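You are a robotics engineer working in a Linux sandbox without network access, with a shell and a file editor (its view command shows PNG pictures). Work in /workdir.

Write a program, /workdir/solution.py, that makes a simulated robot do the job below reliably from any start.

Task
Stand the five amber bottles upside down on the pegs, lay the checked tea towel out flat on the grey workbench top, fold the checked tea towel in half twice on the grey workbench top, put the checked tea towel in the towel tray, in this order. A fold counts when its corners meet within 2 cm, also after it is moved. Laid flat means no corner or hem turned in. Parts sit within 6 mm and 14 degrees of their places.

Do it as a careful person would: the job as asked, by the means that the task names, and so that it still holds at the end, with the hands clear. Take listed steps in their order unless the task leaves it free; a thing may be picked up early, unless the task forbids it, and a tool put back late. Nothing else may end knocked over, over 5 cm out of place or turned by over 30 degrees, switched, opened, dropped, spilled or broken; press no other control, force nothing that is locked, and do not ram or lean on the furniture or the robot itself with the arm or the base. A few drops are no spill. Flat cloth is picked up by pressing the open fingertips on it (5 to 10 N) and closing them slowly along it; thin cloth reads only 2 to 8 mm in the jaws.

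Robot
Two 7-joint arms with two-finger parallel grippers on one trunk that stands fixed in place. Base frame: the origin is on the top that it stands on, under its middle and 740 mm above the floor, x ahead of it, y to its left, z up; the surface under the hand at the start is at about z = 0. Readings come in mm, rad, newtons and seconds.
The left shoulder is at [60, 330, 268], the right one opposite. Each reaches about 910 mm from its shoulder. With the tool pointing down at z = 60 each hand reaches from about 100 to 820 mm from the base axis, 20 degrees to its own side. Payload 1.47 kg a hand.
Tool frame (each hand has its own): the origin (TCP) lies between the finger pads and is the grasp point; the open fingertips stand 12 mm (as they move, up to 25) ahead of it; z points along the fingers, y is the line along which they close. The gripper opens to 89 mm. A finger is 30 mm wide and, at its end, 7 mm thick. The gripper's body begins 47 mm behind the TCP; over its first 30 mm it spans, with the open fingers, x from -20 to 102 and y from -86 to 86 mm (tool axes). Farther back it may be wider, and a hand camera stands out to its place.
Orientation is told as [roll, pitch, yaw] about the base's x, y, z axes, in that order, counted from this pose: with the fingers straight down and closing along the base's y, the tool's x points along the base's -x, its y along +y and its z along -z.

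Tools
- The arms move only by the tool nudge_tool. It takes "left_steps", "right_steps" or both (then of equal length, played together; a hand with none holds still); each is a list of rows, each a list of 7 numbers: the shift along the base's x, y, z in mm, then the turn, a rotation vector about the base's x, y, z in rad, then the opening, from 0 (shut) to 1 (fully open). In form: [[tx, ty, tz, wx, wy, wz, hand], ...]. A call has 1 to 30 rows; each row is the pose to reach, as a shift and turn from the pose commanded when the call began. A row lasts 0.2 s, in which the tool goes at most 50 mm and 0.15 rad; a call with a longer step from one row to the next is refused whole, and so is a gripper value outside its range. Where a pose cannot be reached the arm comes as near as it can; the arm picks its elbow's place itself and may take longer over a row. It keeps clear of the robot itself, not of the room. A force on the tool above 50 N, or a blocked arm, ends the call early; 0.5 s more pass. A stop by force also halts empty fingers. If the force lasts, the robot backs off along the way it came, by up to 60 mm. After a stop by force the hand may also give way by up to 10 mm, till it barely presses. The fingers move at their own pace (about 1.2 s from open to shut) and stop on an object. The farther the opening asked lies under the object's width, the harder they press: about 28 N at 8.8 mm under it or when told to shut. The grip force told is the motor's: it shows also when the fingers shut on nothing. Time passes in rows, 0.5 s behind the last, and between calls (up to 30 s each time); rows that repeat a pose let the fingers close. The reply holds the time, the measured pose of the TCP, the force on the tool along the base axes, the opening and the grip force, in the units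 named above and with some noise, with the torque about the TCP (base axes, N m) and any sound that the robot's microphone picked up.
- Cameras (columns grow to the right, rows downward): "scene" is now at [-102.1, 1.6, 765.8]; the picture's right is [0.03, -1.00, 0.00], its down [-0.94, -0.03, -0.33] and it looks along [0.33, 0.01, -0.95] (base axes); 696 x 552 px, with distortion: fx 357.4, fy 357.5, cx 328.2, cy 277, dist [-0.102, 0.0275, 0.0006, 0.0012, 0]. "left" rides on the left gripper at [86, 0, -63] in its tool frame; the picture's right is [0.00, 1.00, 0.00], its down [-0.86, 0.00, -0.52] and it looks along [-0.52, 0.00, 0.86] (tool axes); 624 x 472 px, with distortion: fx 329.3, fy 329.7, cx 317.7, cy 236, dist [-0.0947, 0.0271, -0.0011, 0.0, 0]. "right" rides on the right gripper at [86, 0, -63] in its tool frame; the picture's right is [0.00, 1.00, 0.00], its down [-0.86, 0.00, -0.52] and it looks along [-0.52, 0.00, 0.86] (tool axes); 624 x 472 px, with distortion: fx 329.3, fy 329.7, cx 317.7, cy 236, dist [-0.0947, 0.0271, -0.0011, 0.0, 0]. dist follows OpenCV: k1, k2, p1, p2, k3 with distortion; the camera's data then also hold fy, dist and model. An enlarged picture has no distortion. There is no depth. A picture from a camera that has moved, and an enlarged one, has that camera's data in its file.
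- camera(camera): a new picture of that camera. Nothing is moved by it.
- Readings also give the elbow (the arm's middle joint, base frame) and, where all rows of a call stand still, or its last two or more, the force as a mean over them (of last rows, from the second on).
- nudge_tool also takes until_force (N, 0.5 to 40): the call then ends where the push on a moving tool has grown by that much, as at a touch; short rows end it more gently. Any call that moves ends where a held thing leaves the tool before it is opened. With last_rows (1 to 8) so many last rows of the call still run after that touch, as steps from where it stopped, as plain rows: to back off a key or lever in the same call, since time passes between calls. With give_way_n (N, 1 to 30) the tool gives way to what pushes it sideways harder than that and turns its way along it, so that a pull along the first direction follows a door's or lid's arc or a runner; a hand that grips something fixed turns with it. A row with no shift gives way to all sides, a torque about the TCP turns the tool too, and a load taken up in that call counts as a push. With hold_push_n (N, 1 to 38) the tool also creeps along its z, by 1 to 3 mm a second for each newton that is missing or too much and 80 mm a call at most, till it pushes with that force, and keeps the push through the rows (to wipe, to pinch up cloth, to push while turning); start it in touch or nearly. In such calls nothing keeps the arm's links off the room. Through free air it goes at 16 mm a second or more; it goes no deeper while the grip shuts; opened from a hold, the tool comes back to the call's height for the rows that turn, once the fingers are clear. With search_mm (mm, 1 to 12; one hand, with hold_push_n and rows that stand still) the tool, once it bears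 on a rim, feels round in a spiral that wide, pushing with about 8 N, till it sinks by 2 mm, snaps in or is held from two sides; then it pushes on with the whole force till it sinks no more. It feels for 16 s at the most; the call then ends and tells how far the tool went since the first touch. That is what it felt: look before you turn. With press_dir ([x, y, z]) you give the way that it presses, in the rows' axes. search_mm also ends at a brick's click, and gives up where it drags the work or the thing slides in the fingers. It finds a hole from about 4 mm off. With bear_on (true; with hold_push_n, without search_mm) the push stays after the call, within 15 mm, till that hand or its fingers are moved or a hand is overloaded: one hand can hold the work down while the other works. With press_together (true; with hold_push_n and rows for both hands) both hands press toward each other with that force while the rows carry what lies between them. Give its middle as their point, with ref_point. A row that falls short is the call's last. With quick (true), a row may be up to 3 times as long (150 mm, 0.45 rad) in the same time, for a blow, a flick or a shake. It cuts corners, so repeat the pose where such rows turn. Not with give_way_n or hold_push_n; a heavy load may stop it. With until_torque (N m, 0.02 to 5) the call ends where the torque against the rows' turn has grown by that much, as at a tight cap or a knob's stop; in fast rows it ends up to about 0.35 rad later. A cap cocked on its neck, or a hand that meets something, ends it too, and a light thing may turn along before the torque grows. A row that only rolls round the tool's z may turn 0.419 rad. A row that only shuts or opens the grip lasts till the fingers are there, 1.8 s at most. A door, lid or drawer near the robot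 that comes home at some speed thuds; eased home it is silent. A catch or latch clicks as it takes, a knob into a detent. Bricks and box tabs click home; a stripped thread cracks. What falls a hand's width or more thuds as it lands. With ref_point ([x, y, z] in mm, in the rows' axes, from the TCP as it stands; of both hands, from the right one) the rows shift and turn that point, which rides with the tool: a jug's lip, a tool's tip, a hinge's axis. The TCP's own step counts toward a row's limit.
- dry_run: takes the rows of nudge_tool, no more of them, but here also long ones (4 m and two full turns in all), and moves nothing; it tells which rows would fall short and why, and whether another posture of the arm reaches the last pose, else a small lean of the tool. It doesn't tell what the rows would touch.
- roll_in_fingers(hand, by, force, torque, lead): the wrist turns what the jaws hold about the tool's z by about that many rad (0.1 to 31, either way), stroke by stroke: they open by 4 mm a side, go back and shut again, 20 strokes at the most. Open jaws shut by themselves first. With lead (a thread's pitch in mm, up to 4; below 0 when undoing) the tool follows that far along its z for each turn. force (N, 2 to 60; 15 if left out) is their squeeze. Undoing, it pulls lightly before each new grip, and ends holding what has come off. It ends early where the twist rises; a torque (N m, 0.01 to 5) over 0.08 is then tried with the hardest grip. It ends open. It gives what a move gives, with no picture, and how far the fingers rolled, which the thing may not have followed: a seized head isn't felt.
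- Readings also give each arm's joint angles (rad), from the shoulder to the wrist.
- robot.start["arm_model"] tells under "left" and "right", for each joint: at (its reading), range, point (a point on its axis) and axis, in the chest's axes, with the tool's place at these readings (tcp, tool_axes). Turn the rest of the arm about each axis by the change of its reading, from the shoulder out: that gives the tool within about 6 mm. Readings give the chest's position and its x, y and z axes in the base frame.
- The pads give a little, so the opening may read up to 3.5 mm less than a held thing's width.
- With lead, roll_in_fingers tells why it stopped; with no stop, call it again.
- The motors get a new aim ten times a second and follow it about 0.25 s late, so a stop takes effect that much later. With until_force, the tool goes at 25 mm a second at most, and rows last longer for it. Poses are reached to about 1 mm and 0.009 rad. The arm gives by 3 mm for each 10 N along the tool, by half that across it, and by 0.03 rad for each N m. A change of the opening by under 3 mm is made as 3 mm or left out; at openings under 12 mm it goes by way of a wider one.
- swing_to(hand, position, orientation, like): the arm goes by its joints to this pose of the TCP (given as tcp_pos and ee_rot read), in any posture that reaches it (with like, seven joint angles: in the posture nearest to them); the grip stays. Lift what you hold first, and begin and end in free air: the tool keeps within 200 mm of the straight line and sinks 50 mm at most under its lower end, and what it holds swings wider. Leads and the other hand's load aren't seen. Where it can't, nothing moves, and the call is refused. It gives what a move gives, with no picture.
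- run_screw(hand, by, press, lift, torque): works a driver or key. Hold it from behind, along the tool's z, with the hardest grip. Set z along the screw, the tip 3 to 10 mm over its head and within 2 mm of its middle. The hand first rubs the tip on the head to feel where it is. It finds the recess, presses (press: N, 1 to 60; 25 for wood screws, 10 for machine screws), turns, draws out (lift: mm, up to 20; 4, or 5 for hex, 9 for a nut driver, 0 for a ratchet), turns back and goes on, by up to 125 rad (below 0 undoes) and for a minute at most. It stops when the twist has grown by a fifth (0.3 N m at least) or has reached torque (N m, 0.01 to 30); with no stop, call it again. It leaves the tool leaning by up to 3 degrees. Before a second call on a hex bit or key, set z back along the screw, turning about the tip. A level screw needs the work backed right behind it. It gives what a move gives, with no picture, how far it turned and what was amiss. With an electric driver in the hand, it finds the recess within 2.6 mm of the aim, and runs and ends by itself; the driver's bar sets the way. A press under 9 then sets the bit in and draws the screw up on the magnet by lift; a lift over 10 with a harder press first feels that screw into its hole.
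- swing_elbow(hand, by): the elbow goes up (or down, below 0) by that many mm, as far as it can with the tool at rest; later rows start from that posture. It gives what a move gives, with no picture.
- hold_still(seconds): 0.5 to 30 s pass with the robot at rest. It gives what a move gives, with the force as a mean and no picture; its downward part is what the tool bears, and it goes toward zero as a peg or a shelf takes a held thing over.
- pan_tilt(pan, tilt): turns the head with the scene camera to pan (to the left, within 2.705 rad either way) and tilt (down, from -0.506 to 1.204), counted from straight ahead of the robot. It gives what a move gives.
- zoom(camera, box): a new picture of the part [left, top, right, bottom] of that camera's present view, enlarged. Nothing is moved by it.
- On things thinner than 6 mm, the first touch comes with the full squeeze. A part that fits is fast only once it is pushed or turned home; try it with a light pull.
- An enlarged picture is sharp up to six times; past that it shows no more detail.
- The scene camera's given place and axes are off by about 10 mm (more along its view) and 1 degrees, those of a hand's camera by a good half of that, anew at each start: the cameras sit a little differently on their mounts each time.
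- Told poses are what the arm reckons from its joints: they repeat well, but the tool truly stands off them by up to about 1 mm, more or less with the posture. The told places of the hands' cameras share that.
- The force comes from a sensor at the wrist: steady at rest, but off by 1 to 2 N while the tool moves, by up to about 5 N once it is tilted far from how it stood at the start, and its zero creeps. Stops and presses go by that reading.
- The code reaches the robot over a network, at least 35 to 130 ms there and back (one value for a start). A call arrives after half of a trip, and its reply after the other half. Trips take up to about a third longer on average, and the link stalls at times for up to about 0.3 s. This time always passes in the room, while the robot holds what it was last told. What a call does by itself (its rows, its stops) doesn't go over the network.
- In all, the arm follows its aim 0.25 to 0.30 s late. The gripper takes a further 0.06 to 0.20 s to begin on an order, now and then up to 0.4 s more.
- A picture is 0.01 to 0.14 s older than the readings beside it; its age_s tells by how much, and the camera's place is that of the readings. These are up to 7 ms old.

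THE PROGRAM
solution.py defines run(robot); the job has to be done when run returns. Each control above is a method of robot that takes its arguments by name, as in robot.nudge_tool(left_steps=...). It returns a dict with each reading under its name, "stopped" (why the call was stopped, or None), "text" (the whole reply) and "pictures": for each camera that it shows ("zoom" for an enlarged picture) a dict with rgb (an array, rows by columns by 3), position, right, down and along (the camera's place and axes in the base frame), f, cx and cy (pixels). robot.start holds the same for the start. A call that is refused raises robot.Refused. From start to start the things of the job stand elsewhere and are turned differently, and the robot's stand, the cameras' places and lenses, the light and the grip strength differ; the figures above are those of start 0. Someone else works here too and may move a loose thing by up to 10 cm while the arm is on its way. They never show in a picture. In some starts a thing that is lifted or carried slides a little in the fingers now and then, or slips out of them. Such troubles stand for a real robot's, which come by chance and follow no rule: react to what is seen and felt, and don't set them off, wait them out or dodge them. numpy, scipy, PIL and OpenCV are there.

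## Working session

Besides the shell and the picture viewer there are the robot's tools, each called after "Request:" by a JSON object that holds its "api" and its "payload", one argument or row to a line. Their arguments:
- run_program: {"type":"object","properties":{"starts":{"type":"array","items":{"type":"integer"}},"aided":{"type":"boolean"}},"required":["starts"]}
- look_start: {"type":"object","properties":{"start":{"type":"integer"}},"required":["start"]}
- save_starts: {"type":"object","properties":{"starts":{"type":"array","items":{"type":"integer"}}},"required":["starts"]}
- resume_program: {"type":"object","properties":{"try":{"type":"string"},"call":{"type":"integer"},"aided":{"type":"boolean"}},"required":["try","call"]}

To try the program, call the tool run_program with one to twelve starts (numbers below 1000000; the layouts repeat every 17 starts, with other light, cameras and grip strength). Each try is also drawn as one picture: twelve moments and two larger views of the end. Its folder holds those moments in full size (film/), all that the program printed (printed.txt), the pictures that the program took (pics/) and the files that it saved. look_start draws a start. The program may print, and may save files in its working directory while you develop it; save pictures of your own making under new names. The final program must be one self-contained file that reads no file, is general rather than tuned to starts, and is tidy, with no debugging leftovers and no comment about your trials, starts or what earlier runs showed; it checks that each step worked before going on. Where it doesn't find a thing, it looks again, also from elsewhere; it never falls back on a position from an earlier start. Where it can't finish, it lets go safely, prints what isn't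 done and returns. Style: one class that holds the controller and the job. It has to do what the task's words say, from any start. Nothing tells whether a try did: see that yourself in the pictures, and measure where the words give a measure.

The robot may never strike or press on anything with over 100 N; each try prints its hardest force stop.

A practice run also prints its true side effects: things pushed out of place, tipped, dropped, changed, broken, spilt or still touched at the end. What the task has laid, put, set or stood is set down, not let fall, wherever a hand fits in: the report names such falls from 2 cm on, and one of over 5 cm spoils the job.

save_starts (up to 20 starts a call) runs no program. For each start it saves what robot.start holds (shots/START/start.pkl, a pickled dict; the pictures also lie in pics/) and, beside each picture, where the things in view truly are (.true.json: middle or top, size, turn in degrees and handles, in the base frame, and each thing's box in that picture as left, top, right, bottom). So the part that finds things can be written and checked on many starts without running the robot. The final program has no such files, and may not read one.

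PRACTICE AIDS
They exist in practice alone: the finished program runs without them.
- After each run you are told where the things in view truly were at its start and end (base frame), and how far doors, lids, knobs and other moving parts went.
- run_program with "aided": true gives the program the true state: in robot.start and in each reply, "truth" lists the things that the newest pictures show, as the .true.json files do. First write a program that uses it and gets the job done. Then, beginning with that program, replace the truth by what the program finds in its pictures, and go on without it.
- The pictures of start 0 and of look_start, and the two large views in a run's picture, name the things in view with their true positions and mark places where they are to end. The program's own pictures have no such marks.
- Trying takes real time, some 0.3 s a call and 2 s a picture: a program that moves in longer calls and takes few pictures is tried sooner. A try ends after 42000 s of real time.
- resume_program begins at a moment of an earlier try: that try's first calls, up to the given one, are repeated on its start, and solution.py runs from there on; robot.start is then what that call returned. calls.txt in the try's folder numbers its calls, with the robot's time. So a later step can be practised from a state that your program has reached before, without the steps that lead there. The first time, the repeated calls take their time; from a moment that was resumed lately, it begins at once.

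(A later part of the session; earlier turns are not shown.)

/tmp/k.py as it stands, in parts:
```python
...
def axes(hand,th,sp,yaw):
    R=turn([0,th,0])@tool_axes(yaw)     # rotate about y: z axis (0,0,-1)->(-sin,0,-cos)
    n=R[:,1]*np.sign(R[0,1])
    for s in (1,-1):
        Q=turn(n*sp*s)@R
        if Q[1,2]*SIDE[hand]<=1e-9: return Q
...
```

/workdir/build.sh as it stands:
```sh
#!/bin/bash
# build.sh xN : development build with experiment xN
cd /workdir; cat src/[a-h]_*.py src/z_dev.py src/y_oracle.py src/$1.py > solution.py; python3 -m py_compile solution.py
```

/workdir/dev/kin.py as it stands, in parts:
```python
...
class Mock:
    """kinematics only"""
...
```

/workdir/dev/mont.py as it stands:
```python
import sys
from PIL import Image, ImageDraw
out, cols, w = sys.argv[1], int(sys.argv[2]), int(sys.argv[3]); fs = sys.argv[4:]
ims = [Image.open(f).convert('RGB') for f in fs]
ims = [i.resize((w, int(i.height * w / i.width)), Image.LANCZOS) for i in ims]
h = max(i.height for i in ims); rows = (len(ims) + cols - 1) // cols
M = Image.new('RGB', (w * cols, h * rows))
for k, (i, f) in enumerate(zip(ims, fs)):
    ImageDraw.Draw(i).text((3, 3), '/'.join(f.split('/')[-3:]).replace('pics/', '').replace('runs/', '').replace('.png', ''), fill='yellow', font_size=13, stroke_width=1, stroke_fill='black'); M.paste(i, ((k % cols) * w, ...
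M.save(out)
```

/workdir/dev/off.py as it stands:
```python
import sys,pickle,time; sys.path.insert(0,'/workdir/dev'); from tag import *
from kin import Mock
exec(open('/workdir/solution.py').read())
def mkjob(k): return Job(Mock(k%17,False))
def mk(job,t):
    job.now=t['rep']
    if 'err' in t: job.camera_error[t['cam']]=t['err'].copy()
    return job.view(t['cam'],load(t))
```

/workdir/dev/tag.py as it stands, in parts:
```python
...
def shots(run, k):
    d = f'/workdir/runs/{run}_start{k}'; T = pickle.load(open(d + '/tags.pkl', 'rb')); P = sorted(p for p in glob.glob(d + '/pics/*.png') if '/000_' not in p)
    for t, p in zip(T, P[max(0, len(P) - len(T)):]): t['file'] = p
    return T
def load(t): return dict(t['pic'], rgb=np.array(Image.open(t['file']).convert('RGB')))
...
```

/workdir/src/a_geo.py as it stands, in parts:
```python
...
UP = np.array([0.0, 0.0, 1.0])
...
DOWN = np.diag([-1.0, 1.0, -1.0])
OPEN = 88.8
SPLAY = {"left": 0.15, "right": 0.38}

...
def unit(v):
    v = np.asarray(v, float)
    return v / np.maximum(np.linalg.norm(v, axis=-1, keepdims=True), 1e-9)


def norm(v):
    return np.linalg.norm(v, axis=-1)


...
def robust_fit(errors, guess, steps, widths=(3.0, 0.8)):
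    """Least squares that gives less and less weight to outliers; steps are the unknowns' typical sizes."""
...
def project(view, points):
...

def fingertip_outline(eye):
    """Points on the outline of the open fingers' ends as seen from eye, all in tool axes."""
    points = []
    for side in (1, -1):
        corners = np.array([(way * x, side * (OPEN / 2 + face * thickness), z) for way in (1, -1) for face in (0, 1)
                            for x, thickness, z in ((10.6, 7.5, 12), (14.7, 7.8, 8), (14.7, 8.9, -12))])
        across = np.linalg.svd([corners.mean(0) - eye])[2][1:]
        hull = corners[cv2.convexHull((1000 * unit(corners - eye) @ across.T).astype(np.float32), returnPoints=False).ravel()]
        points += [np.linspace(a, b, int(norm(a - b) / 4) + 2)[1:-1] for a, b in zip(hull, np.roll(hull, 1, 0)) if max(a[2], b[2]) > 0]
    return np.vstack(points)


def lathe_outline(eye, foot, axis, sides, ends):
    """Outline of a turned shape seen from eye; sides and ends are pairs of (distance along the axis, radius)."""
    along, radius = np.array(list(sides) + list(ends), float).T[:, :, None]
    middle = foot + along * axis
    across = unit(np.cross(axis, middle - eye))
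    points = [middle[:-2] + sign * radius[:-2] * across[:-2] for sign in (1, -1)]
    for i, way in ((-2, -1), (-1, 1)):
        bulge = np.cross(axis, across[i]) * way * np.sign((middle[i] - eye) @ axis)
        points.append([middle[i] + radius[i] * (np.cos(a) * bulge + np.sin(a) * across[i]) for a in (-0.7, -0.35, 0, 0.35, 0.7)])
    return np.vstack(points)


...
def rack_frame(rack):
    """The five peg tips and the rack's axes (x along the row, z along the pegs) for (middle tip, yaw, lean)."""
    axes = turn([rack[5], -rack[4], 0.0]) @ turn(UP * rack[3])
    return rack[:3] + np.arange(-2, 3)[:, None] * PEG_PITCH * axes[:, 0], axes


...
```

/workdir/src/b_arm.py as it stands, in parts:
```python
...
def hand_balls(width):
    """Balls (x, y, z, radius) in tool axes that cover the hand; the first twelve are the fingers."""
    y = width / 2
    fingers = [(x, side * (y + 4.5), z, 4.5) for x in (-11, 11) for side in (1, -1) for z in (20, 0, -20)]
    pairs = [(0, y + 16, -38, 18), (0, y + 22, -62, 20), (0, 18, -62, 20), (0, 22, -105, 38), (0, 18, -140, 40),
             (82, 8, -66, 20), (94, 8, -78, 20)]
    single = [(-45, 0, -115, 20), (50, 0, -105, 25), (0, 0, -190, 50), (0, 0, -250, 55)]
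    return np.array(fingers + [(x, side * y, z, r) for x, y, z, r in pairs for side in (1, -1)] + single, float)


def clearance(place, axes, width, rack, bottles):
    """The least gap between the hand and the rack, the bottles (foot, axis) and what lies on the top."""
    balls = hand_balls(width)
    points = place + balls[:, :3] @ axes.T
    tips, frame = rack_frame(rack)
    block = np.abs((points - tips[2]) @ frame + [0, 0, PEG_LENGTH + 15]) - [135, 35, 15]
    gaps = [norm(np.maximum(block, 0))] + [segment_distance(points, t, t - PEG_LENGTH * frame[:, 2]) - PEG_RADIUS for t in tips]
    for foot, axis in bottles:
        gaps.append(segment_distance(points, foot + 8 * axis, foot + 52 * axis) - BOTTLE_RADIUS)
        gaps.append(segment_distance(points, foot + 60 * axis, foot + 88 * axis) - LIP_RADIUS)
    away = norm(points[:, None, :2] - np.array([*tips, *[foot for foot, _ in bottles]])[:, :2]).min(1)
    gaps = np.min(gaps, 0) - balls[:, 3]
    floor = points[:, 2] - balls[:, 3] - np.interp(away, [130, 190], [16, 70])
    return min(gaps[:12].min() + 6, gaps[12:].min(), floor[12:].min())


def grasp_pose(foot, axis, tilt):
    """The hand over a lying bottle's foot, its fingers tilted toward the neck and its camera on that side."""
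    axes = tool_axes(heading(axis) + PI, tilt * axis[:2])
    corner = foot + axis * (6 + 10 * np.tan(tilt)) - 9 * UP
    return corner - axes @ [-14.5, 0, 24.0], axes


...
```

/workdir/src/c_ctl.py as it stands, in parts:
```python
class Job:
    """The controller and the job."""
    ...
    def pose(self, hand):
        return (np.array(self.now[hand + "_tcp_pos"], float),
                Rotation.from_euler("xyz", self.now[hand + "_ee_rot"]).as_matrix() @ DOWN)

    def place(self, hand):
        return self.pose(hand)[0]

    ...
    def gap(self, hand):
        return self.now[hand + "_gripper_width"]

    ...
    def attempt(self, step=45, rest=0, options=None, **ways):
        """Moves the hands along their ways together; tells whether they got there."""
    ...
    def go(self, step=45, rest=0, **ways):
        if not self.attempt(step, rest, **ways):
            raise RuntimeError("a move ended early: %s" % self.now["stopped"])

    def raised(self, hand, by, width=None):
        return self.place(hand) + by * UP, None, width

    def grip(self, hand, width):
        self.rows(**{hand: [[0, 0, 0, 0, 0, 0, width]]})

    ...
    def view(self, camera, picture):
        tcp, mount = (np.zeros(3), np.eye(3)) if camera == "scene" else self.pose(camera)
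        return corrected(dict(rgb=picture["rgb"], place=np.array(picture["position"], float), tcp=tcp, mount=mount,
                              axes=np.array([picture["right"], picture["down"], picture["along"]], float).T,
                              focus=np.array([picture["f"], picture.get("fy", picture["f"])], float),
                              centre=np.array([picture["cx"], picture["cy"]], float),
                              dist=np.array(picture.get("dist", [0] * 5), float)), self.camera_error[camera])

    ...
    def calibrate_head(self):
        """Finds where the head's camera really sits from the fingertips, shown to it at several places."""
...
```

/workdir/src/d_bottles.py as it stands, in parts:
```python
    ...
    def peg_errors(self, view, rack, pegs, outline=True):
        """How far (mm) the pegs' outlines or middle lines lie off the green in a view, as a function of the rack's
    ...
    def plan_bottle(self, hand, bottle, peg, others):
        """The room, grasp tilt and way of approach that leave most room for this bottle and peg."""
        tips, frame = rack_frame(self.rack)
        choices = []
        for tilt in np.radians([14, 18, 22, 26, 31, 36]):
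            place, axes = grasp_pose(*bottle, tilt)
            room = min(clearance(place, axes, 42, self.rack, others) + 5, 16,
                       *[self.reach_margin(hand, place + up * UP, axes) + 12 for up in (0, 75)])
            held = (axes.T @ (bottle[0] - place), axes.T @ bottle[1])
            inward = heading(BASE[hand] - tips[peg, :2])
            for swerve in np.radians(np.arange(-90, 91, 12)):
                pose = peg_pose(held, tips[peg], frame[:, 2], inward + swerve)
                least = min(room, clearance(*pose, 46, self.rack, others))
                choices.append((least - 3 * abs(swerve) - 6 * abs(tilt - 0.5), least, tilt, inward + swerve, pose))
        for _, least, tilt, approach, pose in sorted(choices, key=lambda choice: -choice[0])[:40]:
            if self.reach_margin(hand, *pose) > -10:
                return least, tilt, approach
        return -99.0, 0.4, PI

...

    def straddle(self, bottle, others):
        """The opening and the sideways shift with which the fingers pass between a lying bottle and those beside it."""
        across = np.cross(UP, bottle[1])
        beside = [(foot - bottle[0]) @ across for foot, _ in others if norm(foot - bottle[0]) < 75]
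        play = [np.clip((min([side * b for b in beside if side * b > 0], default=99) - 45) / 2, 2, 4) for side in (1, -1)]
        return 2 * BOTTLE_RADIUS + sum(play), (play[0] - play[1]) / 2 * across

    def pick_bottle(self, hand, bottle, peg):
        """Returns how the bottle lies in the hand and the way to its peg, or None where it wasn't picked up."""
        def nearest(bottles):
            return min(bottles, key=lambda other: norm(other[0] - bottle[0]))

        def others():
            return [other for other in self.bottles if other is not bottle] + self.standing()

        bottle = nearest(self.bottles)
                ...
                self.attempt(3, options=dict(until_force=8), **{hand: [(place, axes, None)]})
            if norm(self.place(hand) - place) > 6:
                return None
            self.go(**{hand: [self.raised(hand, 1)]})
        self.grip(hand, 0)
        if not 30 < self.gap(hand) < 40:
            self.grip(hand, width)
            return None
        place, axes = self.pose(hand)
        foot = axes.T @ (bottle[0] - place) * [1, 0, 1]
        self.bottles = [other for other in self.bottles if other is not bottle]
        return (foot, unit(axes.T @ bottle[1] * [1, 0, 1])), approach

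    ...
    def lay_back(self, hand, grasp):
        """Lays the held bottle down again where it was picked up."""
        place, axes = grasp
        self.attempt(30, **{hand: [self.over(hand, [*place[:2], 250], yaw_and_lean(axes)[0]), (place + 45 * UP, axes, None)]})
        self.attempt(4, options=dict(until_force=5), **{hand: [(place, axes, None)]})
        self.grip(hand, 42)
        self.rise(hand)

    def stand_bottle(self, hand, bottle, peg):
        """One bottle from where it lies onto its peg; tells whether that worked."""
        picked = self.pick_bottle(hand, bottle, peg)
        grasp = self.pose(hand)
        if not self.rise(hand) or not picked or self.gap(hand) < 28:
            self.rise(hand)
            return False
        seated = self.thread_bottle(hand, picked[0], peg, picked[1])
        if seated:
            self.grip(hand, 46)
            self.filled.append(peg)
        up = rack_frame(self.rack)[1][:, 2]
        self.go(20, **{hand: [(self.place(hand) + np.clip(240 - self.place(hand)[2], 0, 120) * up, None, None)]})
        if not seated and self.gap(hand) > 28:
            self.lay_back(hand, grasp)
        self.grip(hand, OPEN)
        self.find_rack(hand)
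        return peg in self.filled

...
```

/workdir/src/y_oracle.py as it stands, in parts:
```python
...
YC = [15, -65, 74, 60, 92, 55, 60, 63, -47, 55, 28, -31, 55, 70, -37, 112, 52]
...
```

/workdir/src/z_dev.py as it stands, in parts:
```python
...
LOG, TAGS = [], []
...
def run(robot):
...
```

```bash
cd /workdir && python3 - <<'E'
def rep(a,b):
    global s
    assert s.count(a)==1,(s.count(a),a)
    s=s.replace(a,b)
def between(a,b,new):
    global s
    i=s.index(a); j=s.index(b,i); s=s[:i]+new+s[j:]
p='src/b_arm.py'; s=open(p).read()
rep('''the first twelve are the fingers."""''','''the first eighteen are the fingers."""''')
rep('''    fingers = [(x, side * (y + 4.5), z, 4.5) for x in (-11, 11) for side in (1, -1) for z in (20, 0, -20)]
''','''    fingers = [(x, side * (y + radius), z - back, radius) for x, z, radius in ((-11, 20, 4), (0, 9, 7), (11, 20, 4))
               for side in (1, -1) for back in (0, 18, 36)]
''')
rep("gaps[:12].min() + 6, gaps[12:].min(), floor[12:].min()","gaps[:18].min() + 7, gaps[18:].min(), floor[18:].min()")
open(p,'w').write(s)
p='src/d_bottles.py'; s=open(p).read()
rep("clearance(place, axes, 42, self.rack, others) + 5, 16,","clearance(place, axes, ASTRIDE, self.rack, stood) + 5, 16,")
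rep("clearance(*pose, 46, self.rack, others))","clearance(*pose, ASTRIDE, self.rack, others))")
rep('''        choices = []
''','''        stood = [(foot, axis) for foot, axis in others if axis[2] < -0.5]
        choices = []
''')
between("    def straddle(","    def pick_bottle(",'''    def straddle(self, hand, bottle, others, place, axes):
        """Lowers the fingers astride a lying bottle; their thin ends first ease it away from a close neighbour."""
        across = np.cross(UP, bottle[1])
        beside = [(foot - bottle[0]) @ across for foot, _ in others if norm(foot - bottle[0]) < 75]
        shift = np.clip(sum(-np.sign(b) * max(0.0, 54 - abs(b)) for b in beside), -6, 6)
        above, goal = place + np.clip(shift, -1.8, 1.8) * across, place + shift * across
        self.go(**{hand: [(above + 45 * UP, axes, ASTRIDE)]})
        for _ in range(2):
            if self.attempt(5, options=dict(until_force=7), **{hand: [(p, axes, None) for p in (above + 8 * UP, goal + 8 * UP, goal)]}):
                return True
            self.go(**{hand: [self.raised(hand, 1)]})
            if self.place(hand)[2] < goal[2] + 5:
                return True
            above, goal = place, place + 0.5 * shift * across
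            self.go(rest=2, **{hand: [(above + 14 * UP, axes, ASTRIDE - 3.5)]})
        return False

''')
between("        place, axes = grasp_pose(*bottle, tilt)\n        width, shift","        place, axes = self.pose(hand)\n        foot = axes.T",'''        if not self.straddle(hand, bottle, others(), *grasp_pose(*bottle, tilt)):
            return None
        self.grip(hand, 0)
        if not 30 < self.gap(hand) < 40:
            self.grip(hand, ASTRIDE)
            return None
''')
rep("self.grip(hand, 42)","self.grip(hand, ASTRIDE)"); rep("self.grip(hand, 46)","self.grip(hand, ASTRIDE)")
open(p,'w').write(s)
p='src/a_geo.py'; s=open(p).read()
rep("OPEN = 88.8\n","OPEN, ASTRIDE = 88.8, 42.0\n")
between("def fingertip_outline(","def lathe_outline(",'''def fingertip_outline(eye):
    """Points on the outline of the open fingers' ends as seen from eye, all in tool axes."""
    points = []
    for side in (1, -1):
        corners = np.array([(way * x, side * (OPEN / 2 + y), z) for way in (1, -1) for y in (0, 7.25)
                            for x, z in ((11.9, 12), (14, 9.9), (14, -14))])
        across = np.linalg.svd([corners.mean(0) - eye])[2][1:]
        hull = corners[cv2.convexHull((1000 * unit(corners - eye) @ across.T).astype(np.float32), returnPoints=False).ravel()]
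        points += [np.linspace(a, b, int(norm(a - b) / 3) + 2)[1:-1] for a, b in zip(hull, np.roll(hull, 1, 0)) if max(a[2], b[2]) > 0]
    points = np.vstack(points)
    return points[(np.abs(points[:, 1]) < OPEN / 2 + 1) | (points[:, 2] > 9)]


''')
open(p,'w').write(s)
E
./build.sh x1; cat > /tmp/t.py <<'E'
exec(open('/workdir/dev/off.py').read())
from PIL import Image
class Replay:
    def __init__(s,k,T): s.start=Mock(k%17,False).start; s.T=list(T)
    def camera(s,camera): t=s.T.pop(0); return dict(t['rep'],pictures={camera:load(t)})
    def zoom(s,camera,box): t=s.T.pop(0); return dict(t['rep'],pictures={'zoom':load(t)})
    def nudge_tool(s,**k): return dict(s.T[0]['rep'])
E={}
for k in [20, 27, 21, 29, 18, 25, 23, 32, 33, 17, 28, 30]:
    T=shots('021',k); job=Job(Replay(k,[t for t in T if t['tag']=='calibrate_head'])); job.go=lambda **kw: setattr(job,'now',job.robot.T[0]['rep'])
    job.calibrate_head(); E[k]=job.camera_error['scene'].copy()
    # check against truth: peg tips and towel corner
    B=[t for t in T if t['tag']=='bench']; out=[]
    for t in B: t['err']=E[k]
    v=mk(job,B[1]); R=[x for x in B[0]['truth'] if 'rack' in x['name']][0]
    job.rack=None; job.filled=[]
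    r0=np.array([*R['centre'][:2],R['centre'][2]+42.5,np.radians(R['yaw']),0,0])
    tips=rack_frame(r0)[0]
    er=job.peg_errors(v,r0,range(5),False); r1=np.r_[robust_fit(lambda x:er(np.r_[x[:2],r0[2],x[2],0,0]),r0[[0,1,3]],[1,1,.01],(3,))]
    r1=np.r_[r1[:2],r0[2],r1[2],0,0]; er=job.peg_errors(v,r1,range(5)); r2=robust_fit(lambda x:er(np.r_[x[:2],r0[2],x[2],0,0]),r1[[0,1,3]],[1,1,.01],(1,.5))
    print(k,LOG[-1],'rack err',(r2-r0[[0,1,3]]).round(2),R['tilt'])
pickle.dump(E,open('/workdir/dev/head021.pkl','wb'))
E
python3 /tmp/t.py
```

```text
20    head [7.58, -6.17, -7.27] [9.5, -0.31, -2.24] 0.02 [0.31, 0.71] rack err [ 0.31 -0.21  0.01] 0
27    head [-8.49, 3.16, 8.6] [-11.19, 10.62, -5.98] -0.06 [0.2, 0.61] rack err [0.71 0.37 0.  ] 0
21    head [3.26, -5.52, 1.57] [8.19, -0.19, -4.49] 0.04 [0.22, 0.6] rack err [ 0.53 -0.39  0.  ] 0
29    head [1.32, -3.67, -10.39] [-18.16, 0.89, 2.87] 0.04 [0.37, 0.66] rack err [ 0.53 -0.05  0.  ] 0
18    head [4.12, 0.27, 4.35] [1.6, 1.42, 19.12] 0.01 [0.25, 0.59] rack err [-7.23  2.38 -0.01] 12
25    head [-7.17, 5.09, 1.3] [6.67, 1.64, -5.98] 0.0 [0.25, 0.67] rack err [0.88 0.47 0.06] 11
23    head [6.33, -10.11, -18.82] [-4.61, 9.99, -7.42] 0.0 [0.33, 0.69] rack err [0.68 1.25 0.01] 0
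32    head [-2.06, -5.29, -6.61] [1.64, -1.69, -1.57] 0.07 [0.27, 0.62] rack err [ 0.35 -0.33 -0.01] 0
33    head [11.68, -7.16, -0.87] [-23.13, -4.61, 16.93] -0.06 [0.32, 0.7] rack err [-0.77 -0.09  0.01] 0
17    head [1.88, -2.69, 2.93] [-15.61, 2.95, 0.2] -0.02 [0.18, 0.56] rack err [-0.07  0.45 -0.  ] 0
28    head [-1.18, 5.44, -18.06] [8.59, 13.75, 14.37] -0.11 [0.26, 0.54] rack err [ 0.51  0.87 -0.  ] 0
30    head [13.72, -0.22, 21.87] [-5.57, 0.88, 12.91] 0.06 [0.24, 0.53] rack err [ 0.61 -1.41  0.01] 0
```

```bash
cd /workdir && cat > dev/orth.py <<'E'
exec(open('/workdir/dev/off.py').read())
from PIL import Image
import subprocess
E21=pickle.load(open('/workdir/dev/head021.pkl','rb'))
def ortho(view,y0,y1,x0=0,x1=620,z=0,s=1.0):
    X,Y=np.meshgrid(np.arange(x1,x0,-s),np.arange(y1,y0,-s),indexing='ij')
    u=project(view,np.stack([X,Y,np.full(X.shape,z)],-1)).astype(np.float32)
    return cv2.remap(view['rgb'],u[...,0],u[...,1],cv2.INTER_LINEAR)
def save(ims,cols,w,out='/tmp/a.png',names=None):
    fs=[]
    for i,im in enumerate(ims):
        f=f'/tmp/{names[i] if names else i}.png'; Image.fromarray(np.clip(im,0,255).astype(np.uint8)).save(f); fs.append(f)
    subprocess.run(['python3','/workdir/dev/mont.py',out,str(cols),str(w),*fs])
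E
cat > /tmp/t.py <<'E'
exec(open('/workdir/dev/orth.py').read())
ims=[]
for k in [20, 27, 18, 23, 32, 28]:
    job=mkjob(k); B=[t for t in shots('021',k) if t['tag']=='bench']
    for t in B: t['err']=E21[k]
    v=mk(job,B[0]); o=ortho(v,-500,620,s=2.)
    ims.append(o)
    f=cv2.GaussianBlur(o.astype(np.float32),(0,0),1.0)+1; t=np.median(f[60:100,230:300].reshape(-1,3),0); n=np.log(f/t)
    ims.append(128+np.dstack([(n[...,0]-n[...,1])*900,(n[...,1]-n[...,2])*900,n[...,1]*200])); print(k,t)
save(ims,4,480)
E
python3 /tmp/t.py
```

```text
20 [143.791 147.148 140.584]
27 [138.013 144.393 141.374]
18 [133.687 137.191 131.135]
23 [137.22  146.813 144.479]
32 [146.731 151.574 150.437]
28 [162.254 167.609 166.357]
```

View /tmp/a.png

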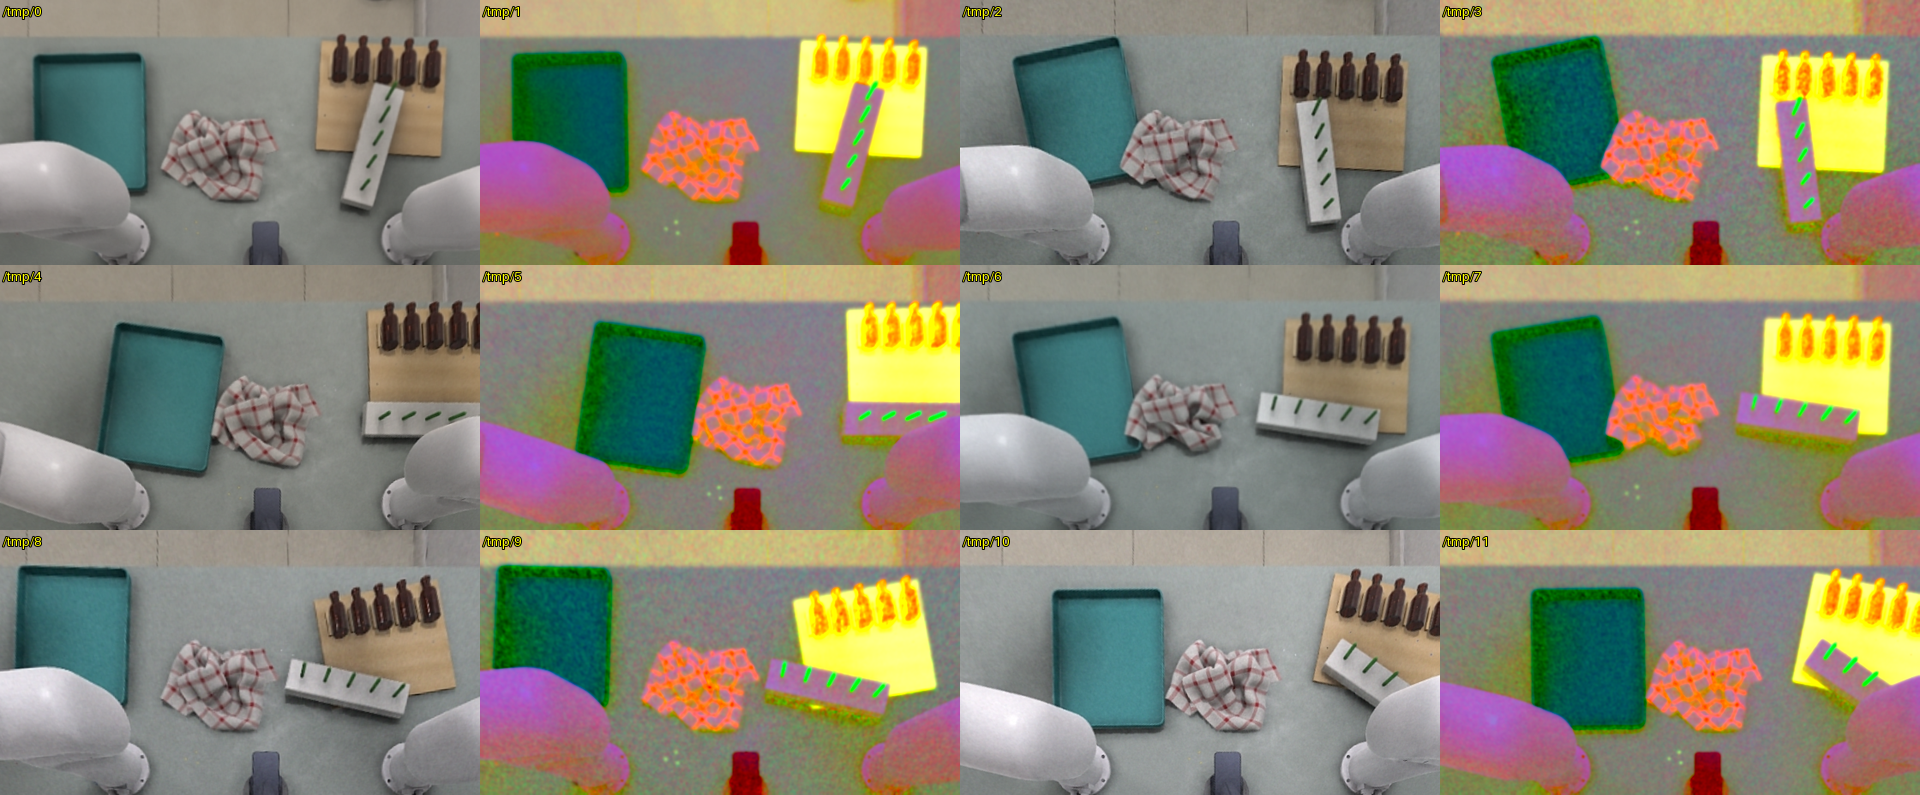

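```bash
cd /workdir && cat > /tmp/t.py <<'E'
exec(open('/workdir/dev/orth.py').read())
ims=[]
for run,k,tag in [('020',9,'flat'),('020',13,'flat'),('020',9,'fold2'),('020',1,'laid')]:
    job=mkjob(k); T=shots(run,k); w=mk(job,[t for t in T if t['tag']=='scene'][0]); v=mk(job,[t for t in T if t['tag']==tag][-1]); L=YC[k]
    o=ortho(w,-600,600,280,500,s=2.).reshape(-1,3)+1.; l=np.log(o); g=(np.abs(l[:,0]-l[:,1])<.12)&(np.abs(l[:,1]-l[:,2])<.12); t=np.median(o[g],0)
    o=ortho(v,L-230,L+230,20,600); ims.append(o)
    f=cv2.GaussianBlur(o.astype(np.float32),(0,0),1.0)+1; n=np.log(f/t); F=np.dstack([(n[...,0]-n[...,1]),(n[...,1]-n[...,2]),n[...,1]])
    ims.append(128+F*[900,900,200]); print(k,t)
    if tag=='flat':
        for name,sl in dict(table=np.s_[480:520,430:455],floor=np.s_[10:40,420:450],cloth=np.s_[200:400,150:300]).items(): print(name,np.percentile(F[sl].reshape(-1,3),[5,25,50,75,95],axis=0).T.round(3).tolist())
save(ims,4,460)
E
python3 /tmp/t.py
```

```text
9 [138. 146. 146.]
table [[-0.011, -0.008, -0.005, -0.001, 0.004], [-0.008, -0.003, 0.0, 0.003, 0.007], [-0.138, -0.123, -0.111, -0.1, -0.087]]
floor [[0.051, 0.077, 0.081, 0.084, 0.089], [0.041, 0.066, 0.069, 0.072, 0.077], [0.014, 0.021, 0.027, 0.033, 0.04]]
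cloth [[0.053, 0.058, 0.09, 0.231, 0.473], [-0.036, -0.015, -0.01, -0.006, -0.003], [-0.413, -0.102, 0.124, 0.168, 0.192]]
13 [154. 159. 156.]
table [[-0.014, -0.01, -0.006, -0.004, 0.0], [-0.005, -0.001, 0.003, 0.007, 0.011], [-0.09, -0.072, -0.066, -0.059, -0.049]]
floor [[0.066, 0.07, 0.073, 0.075, 0.079], [0.062, 0.066, 0.068, 0.07, 0.074], [0.018, 0.023, 0.028, 0.034, 0.042]]
cloth [[0.045, 0.049, 0.074, 0.214, 0.452], [-0.03, -0.009, -0.005, -0.001, 0.002], [-0.368, -0.074, 0.153, 0.186, 0.211]]
9 [138. 146. 146.]
1 [146. 145. 141.]
```

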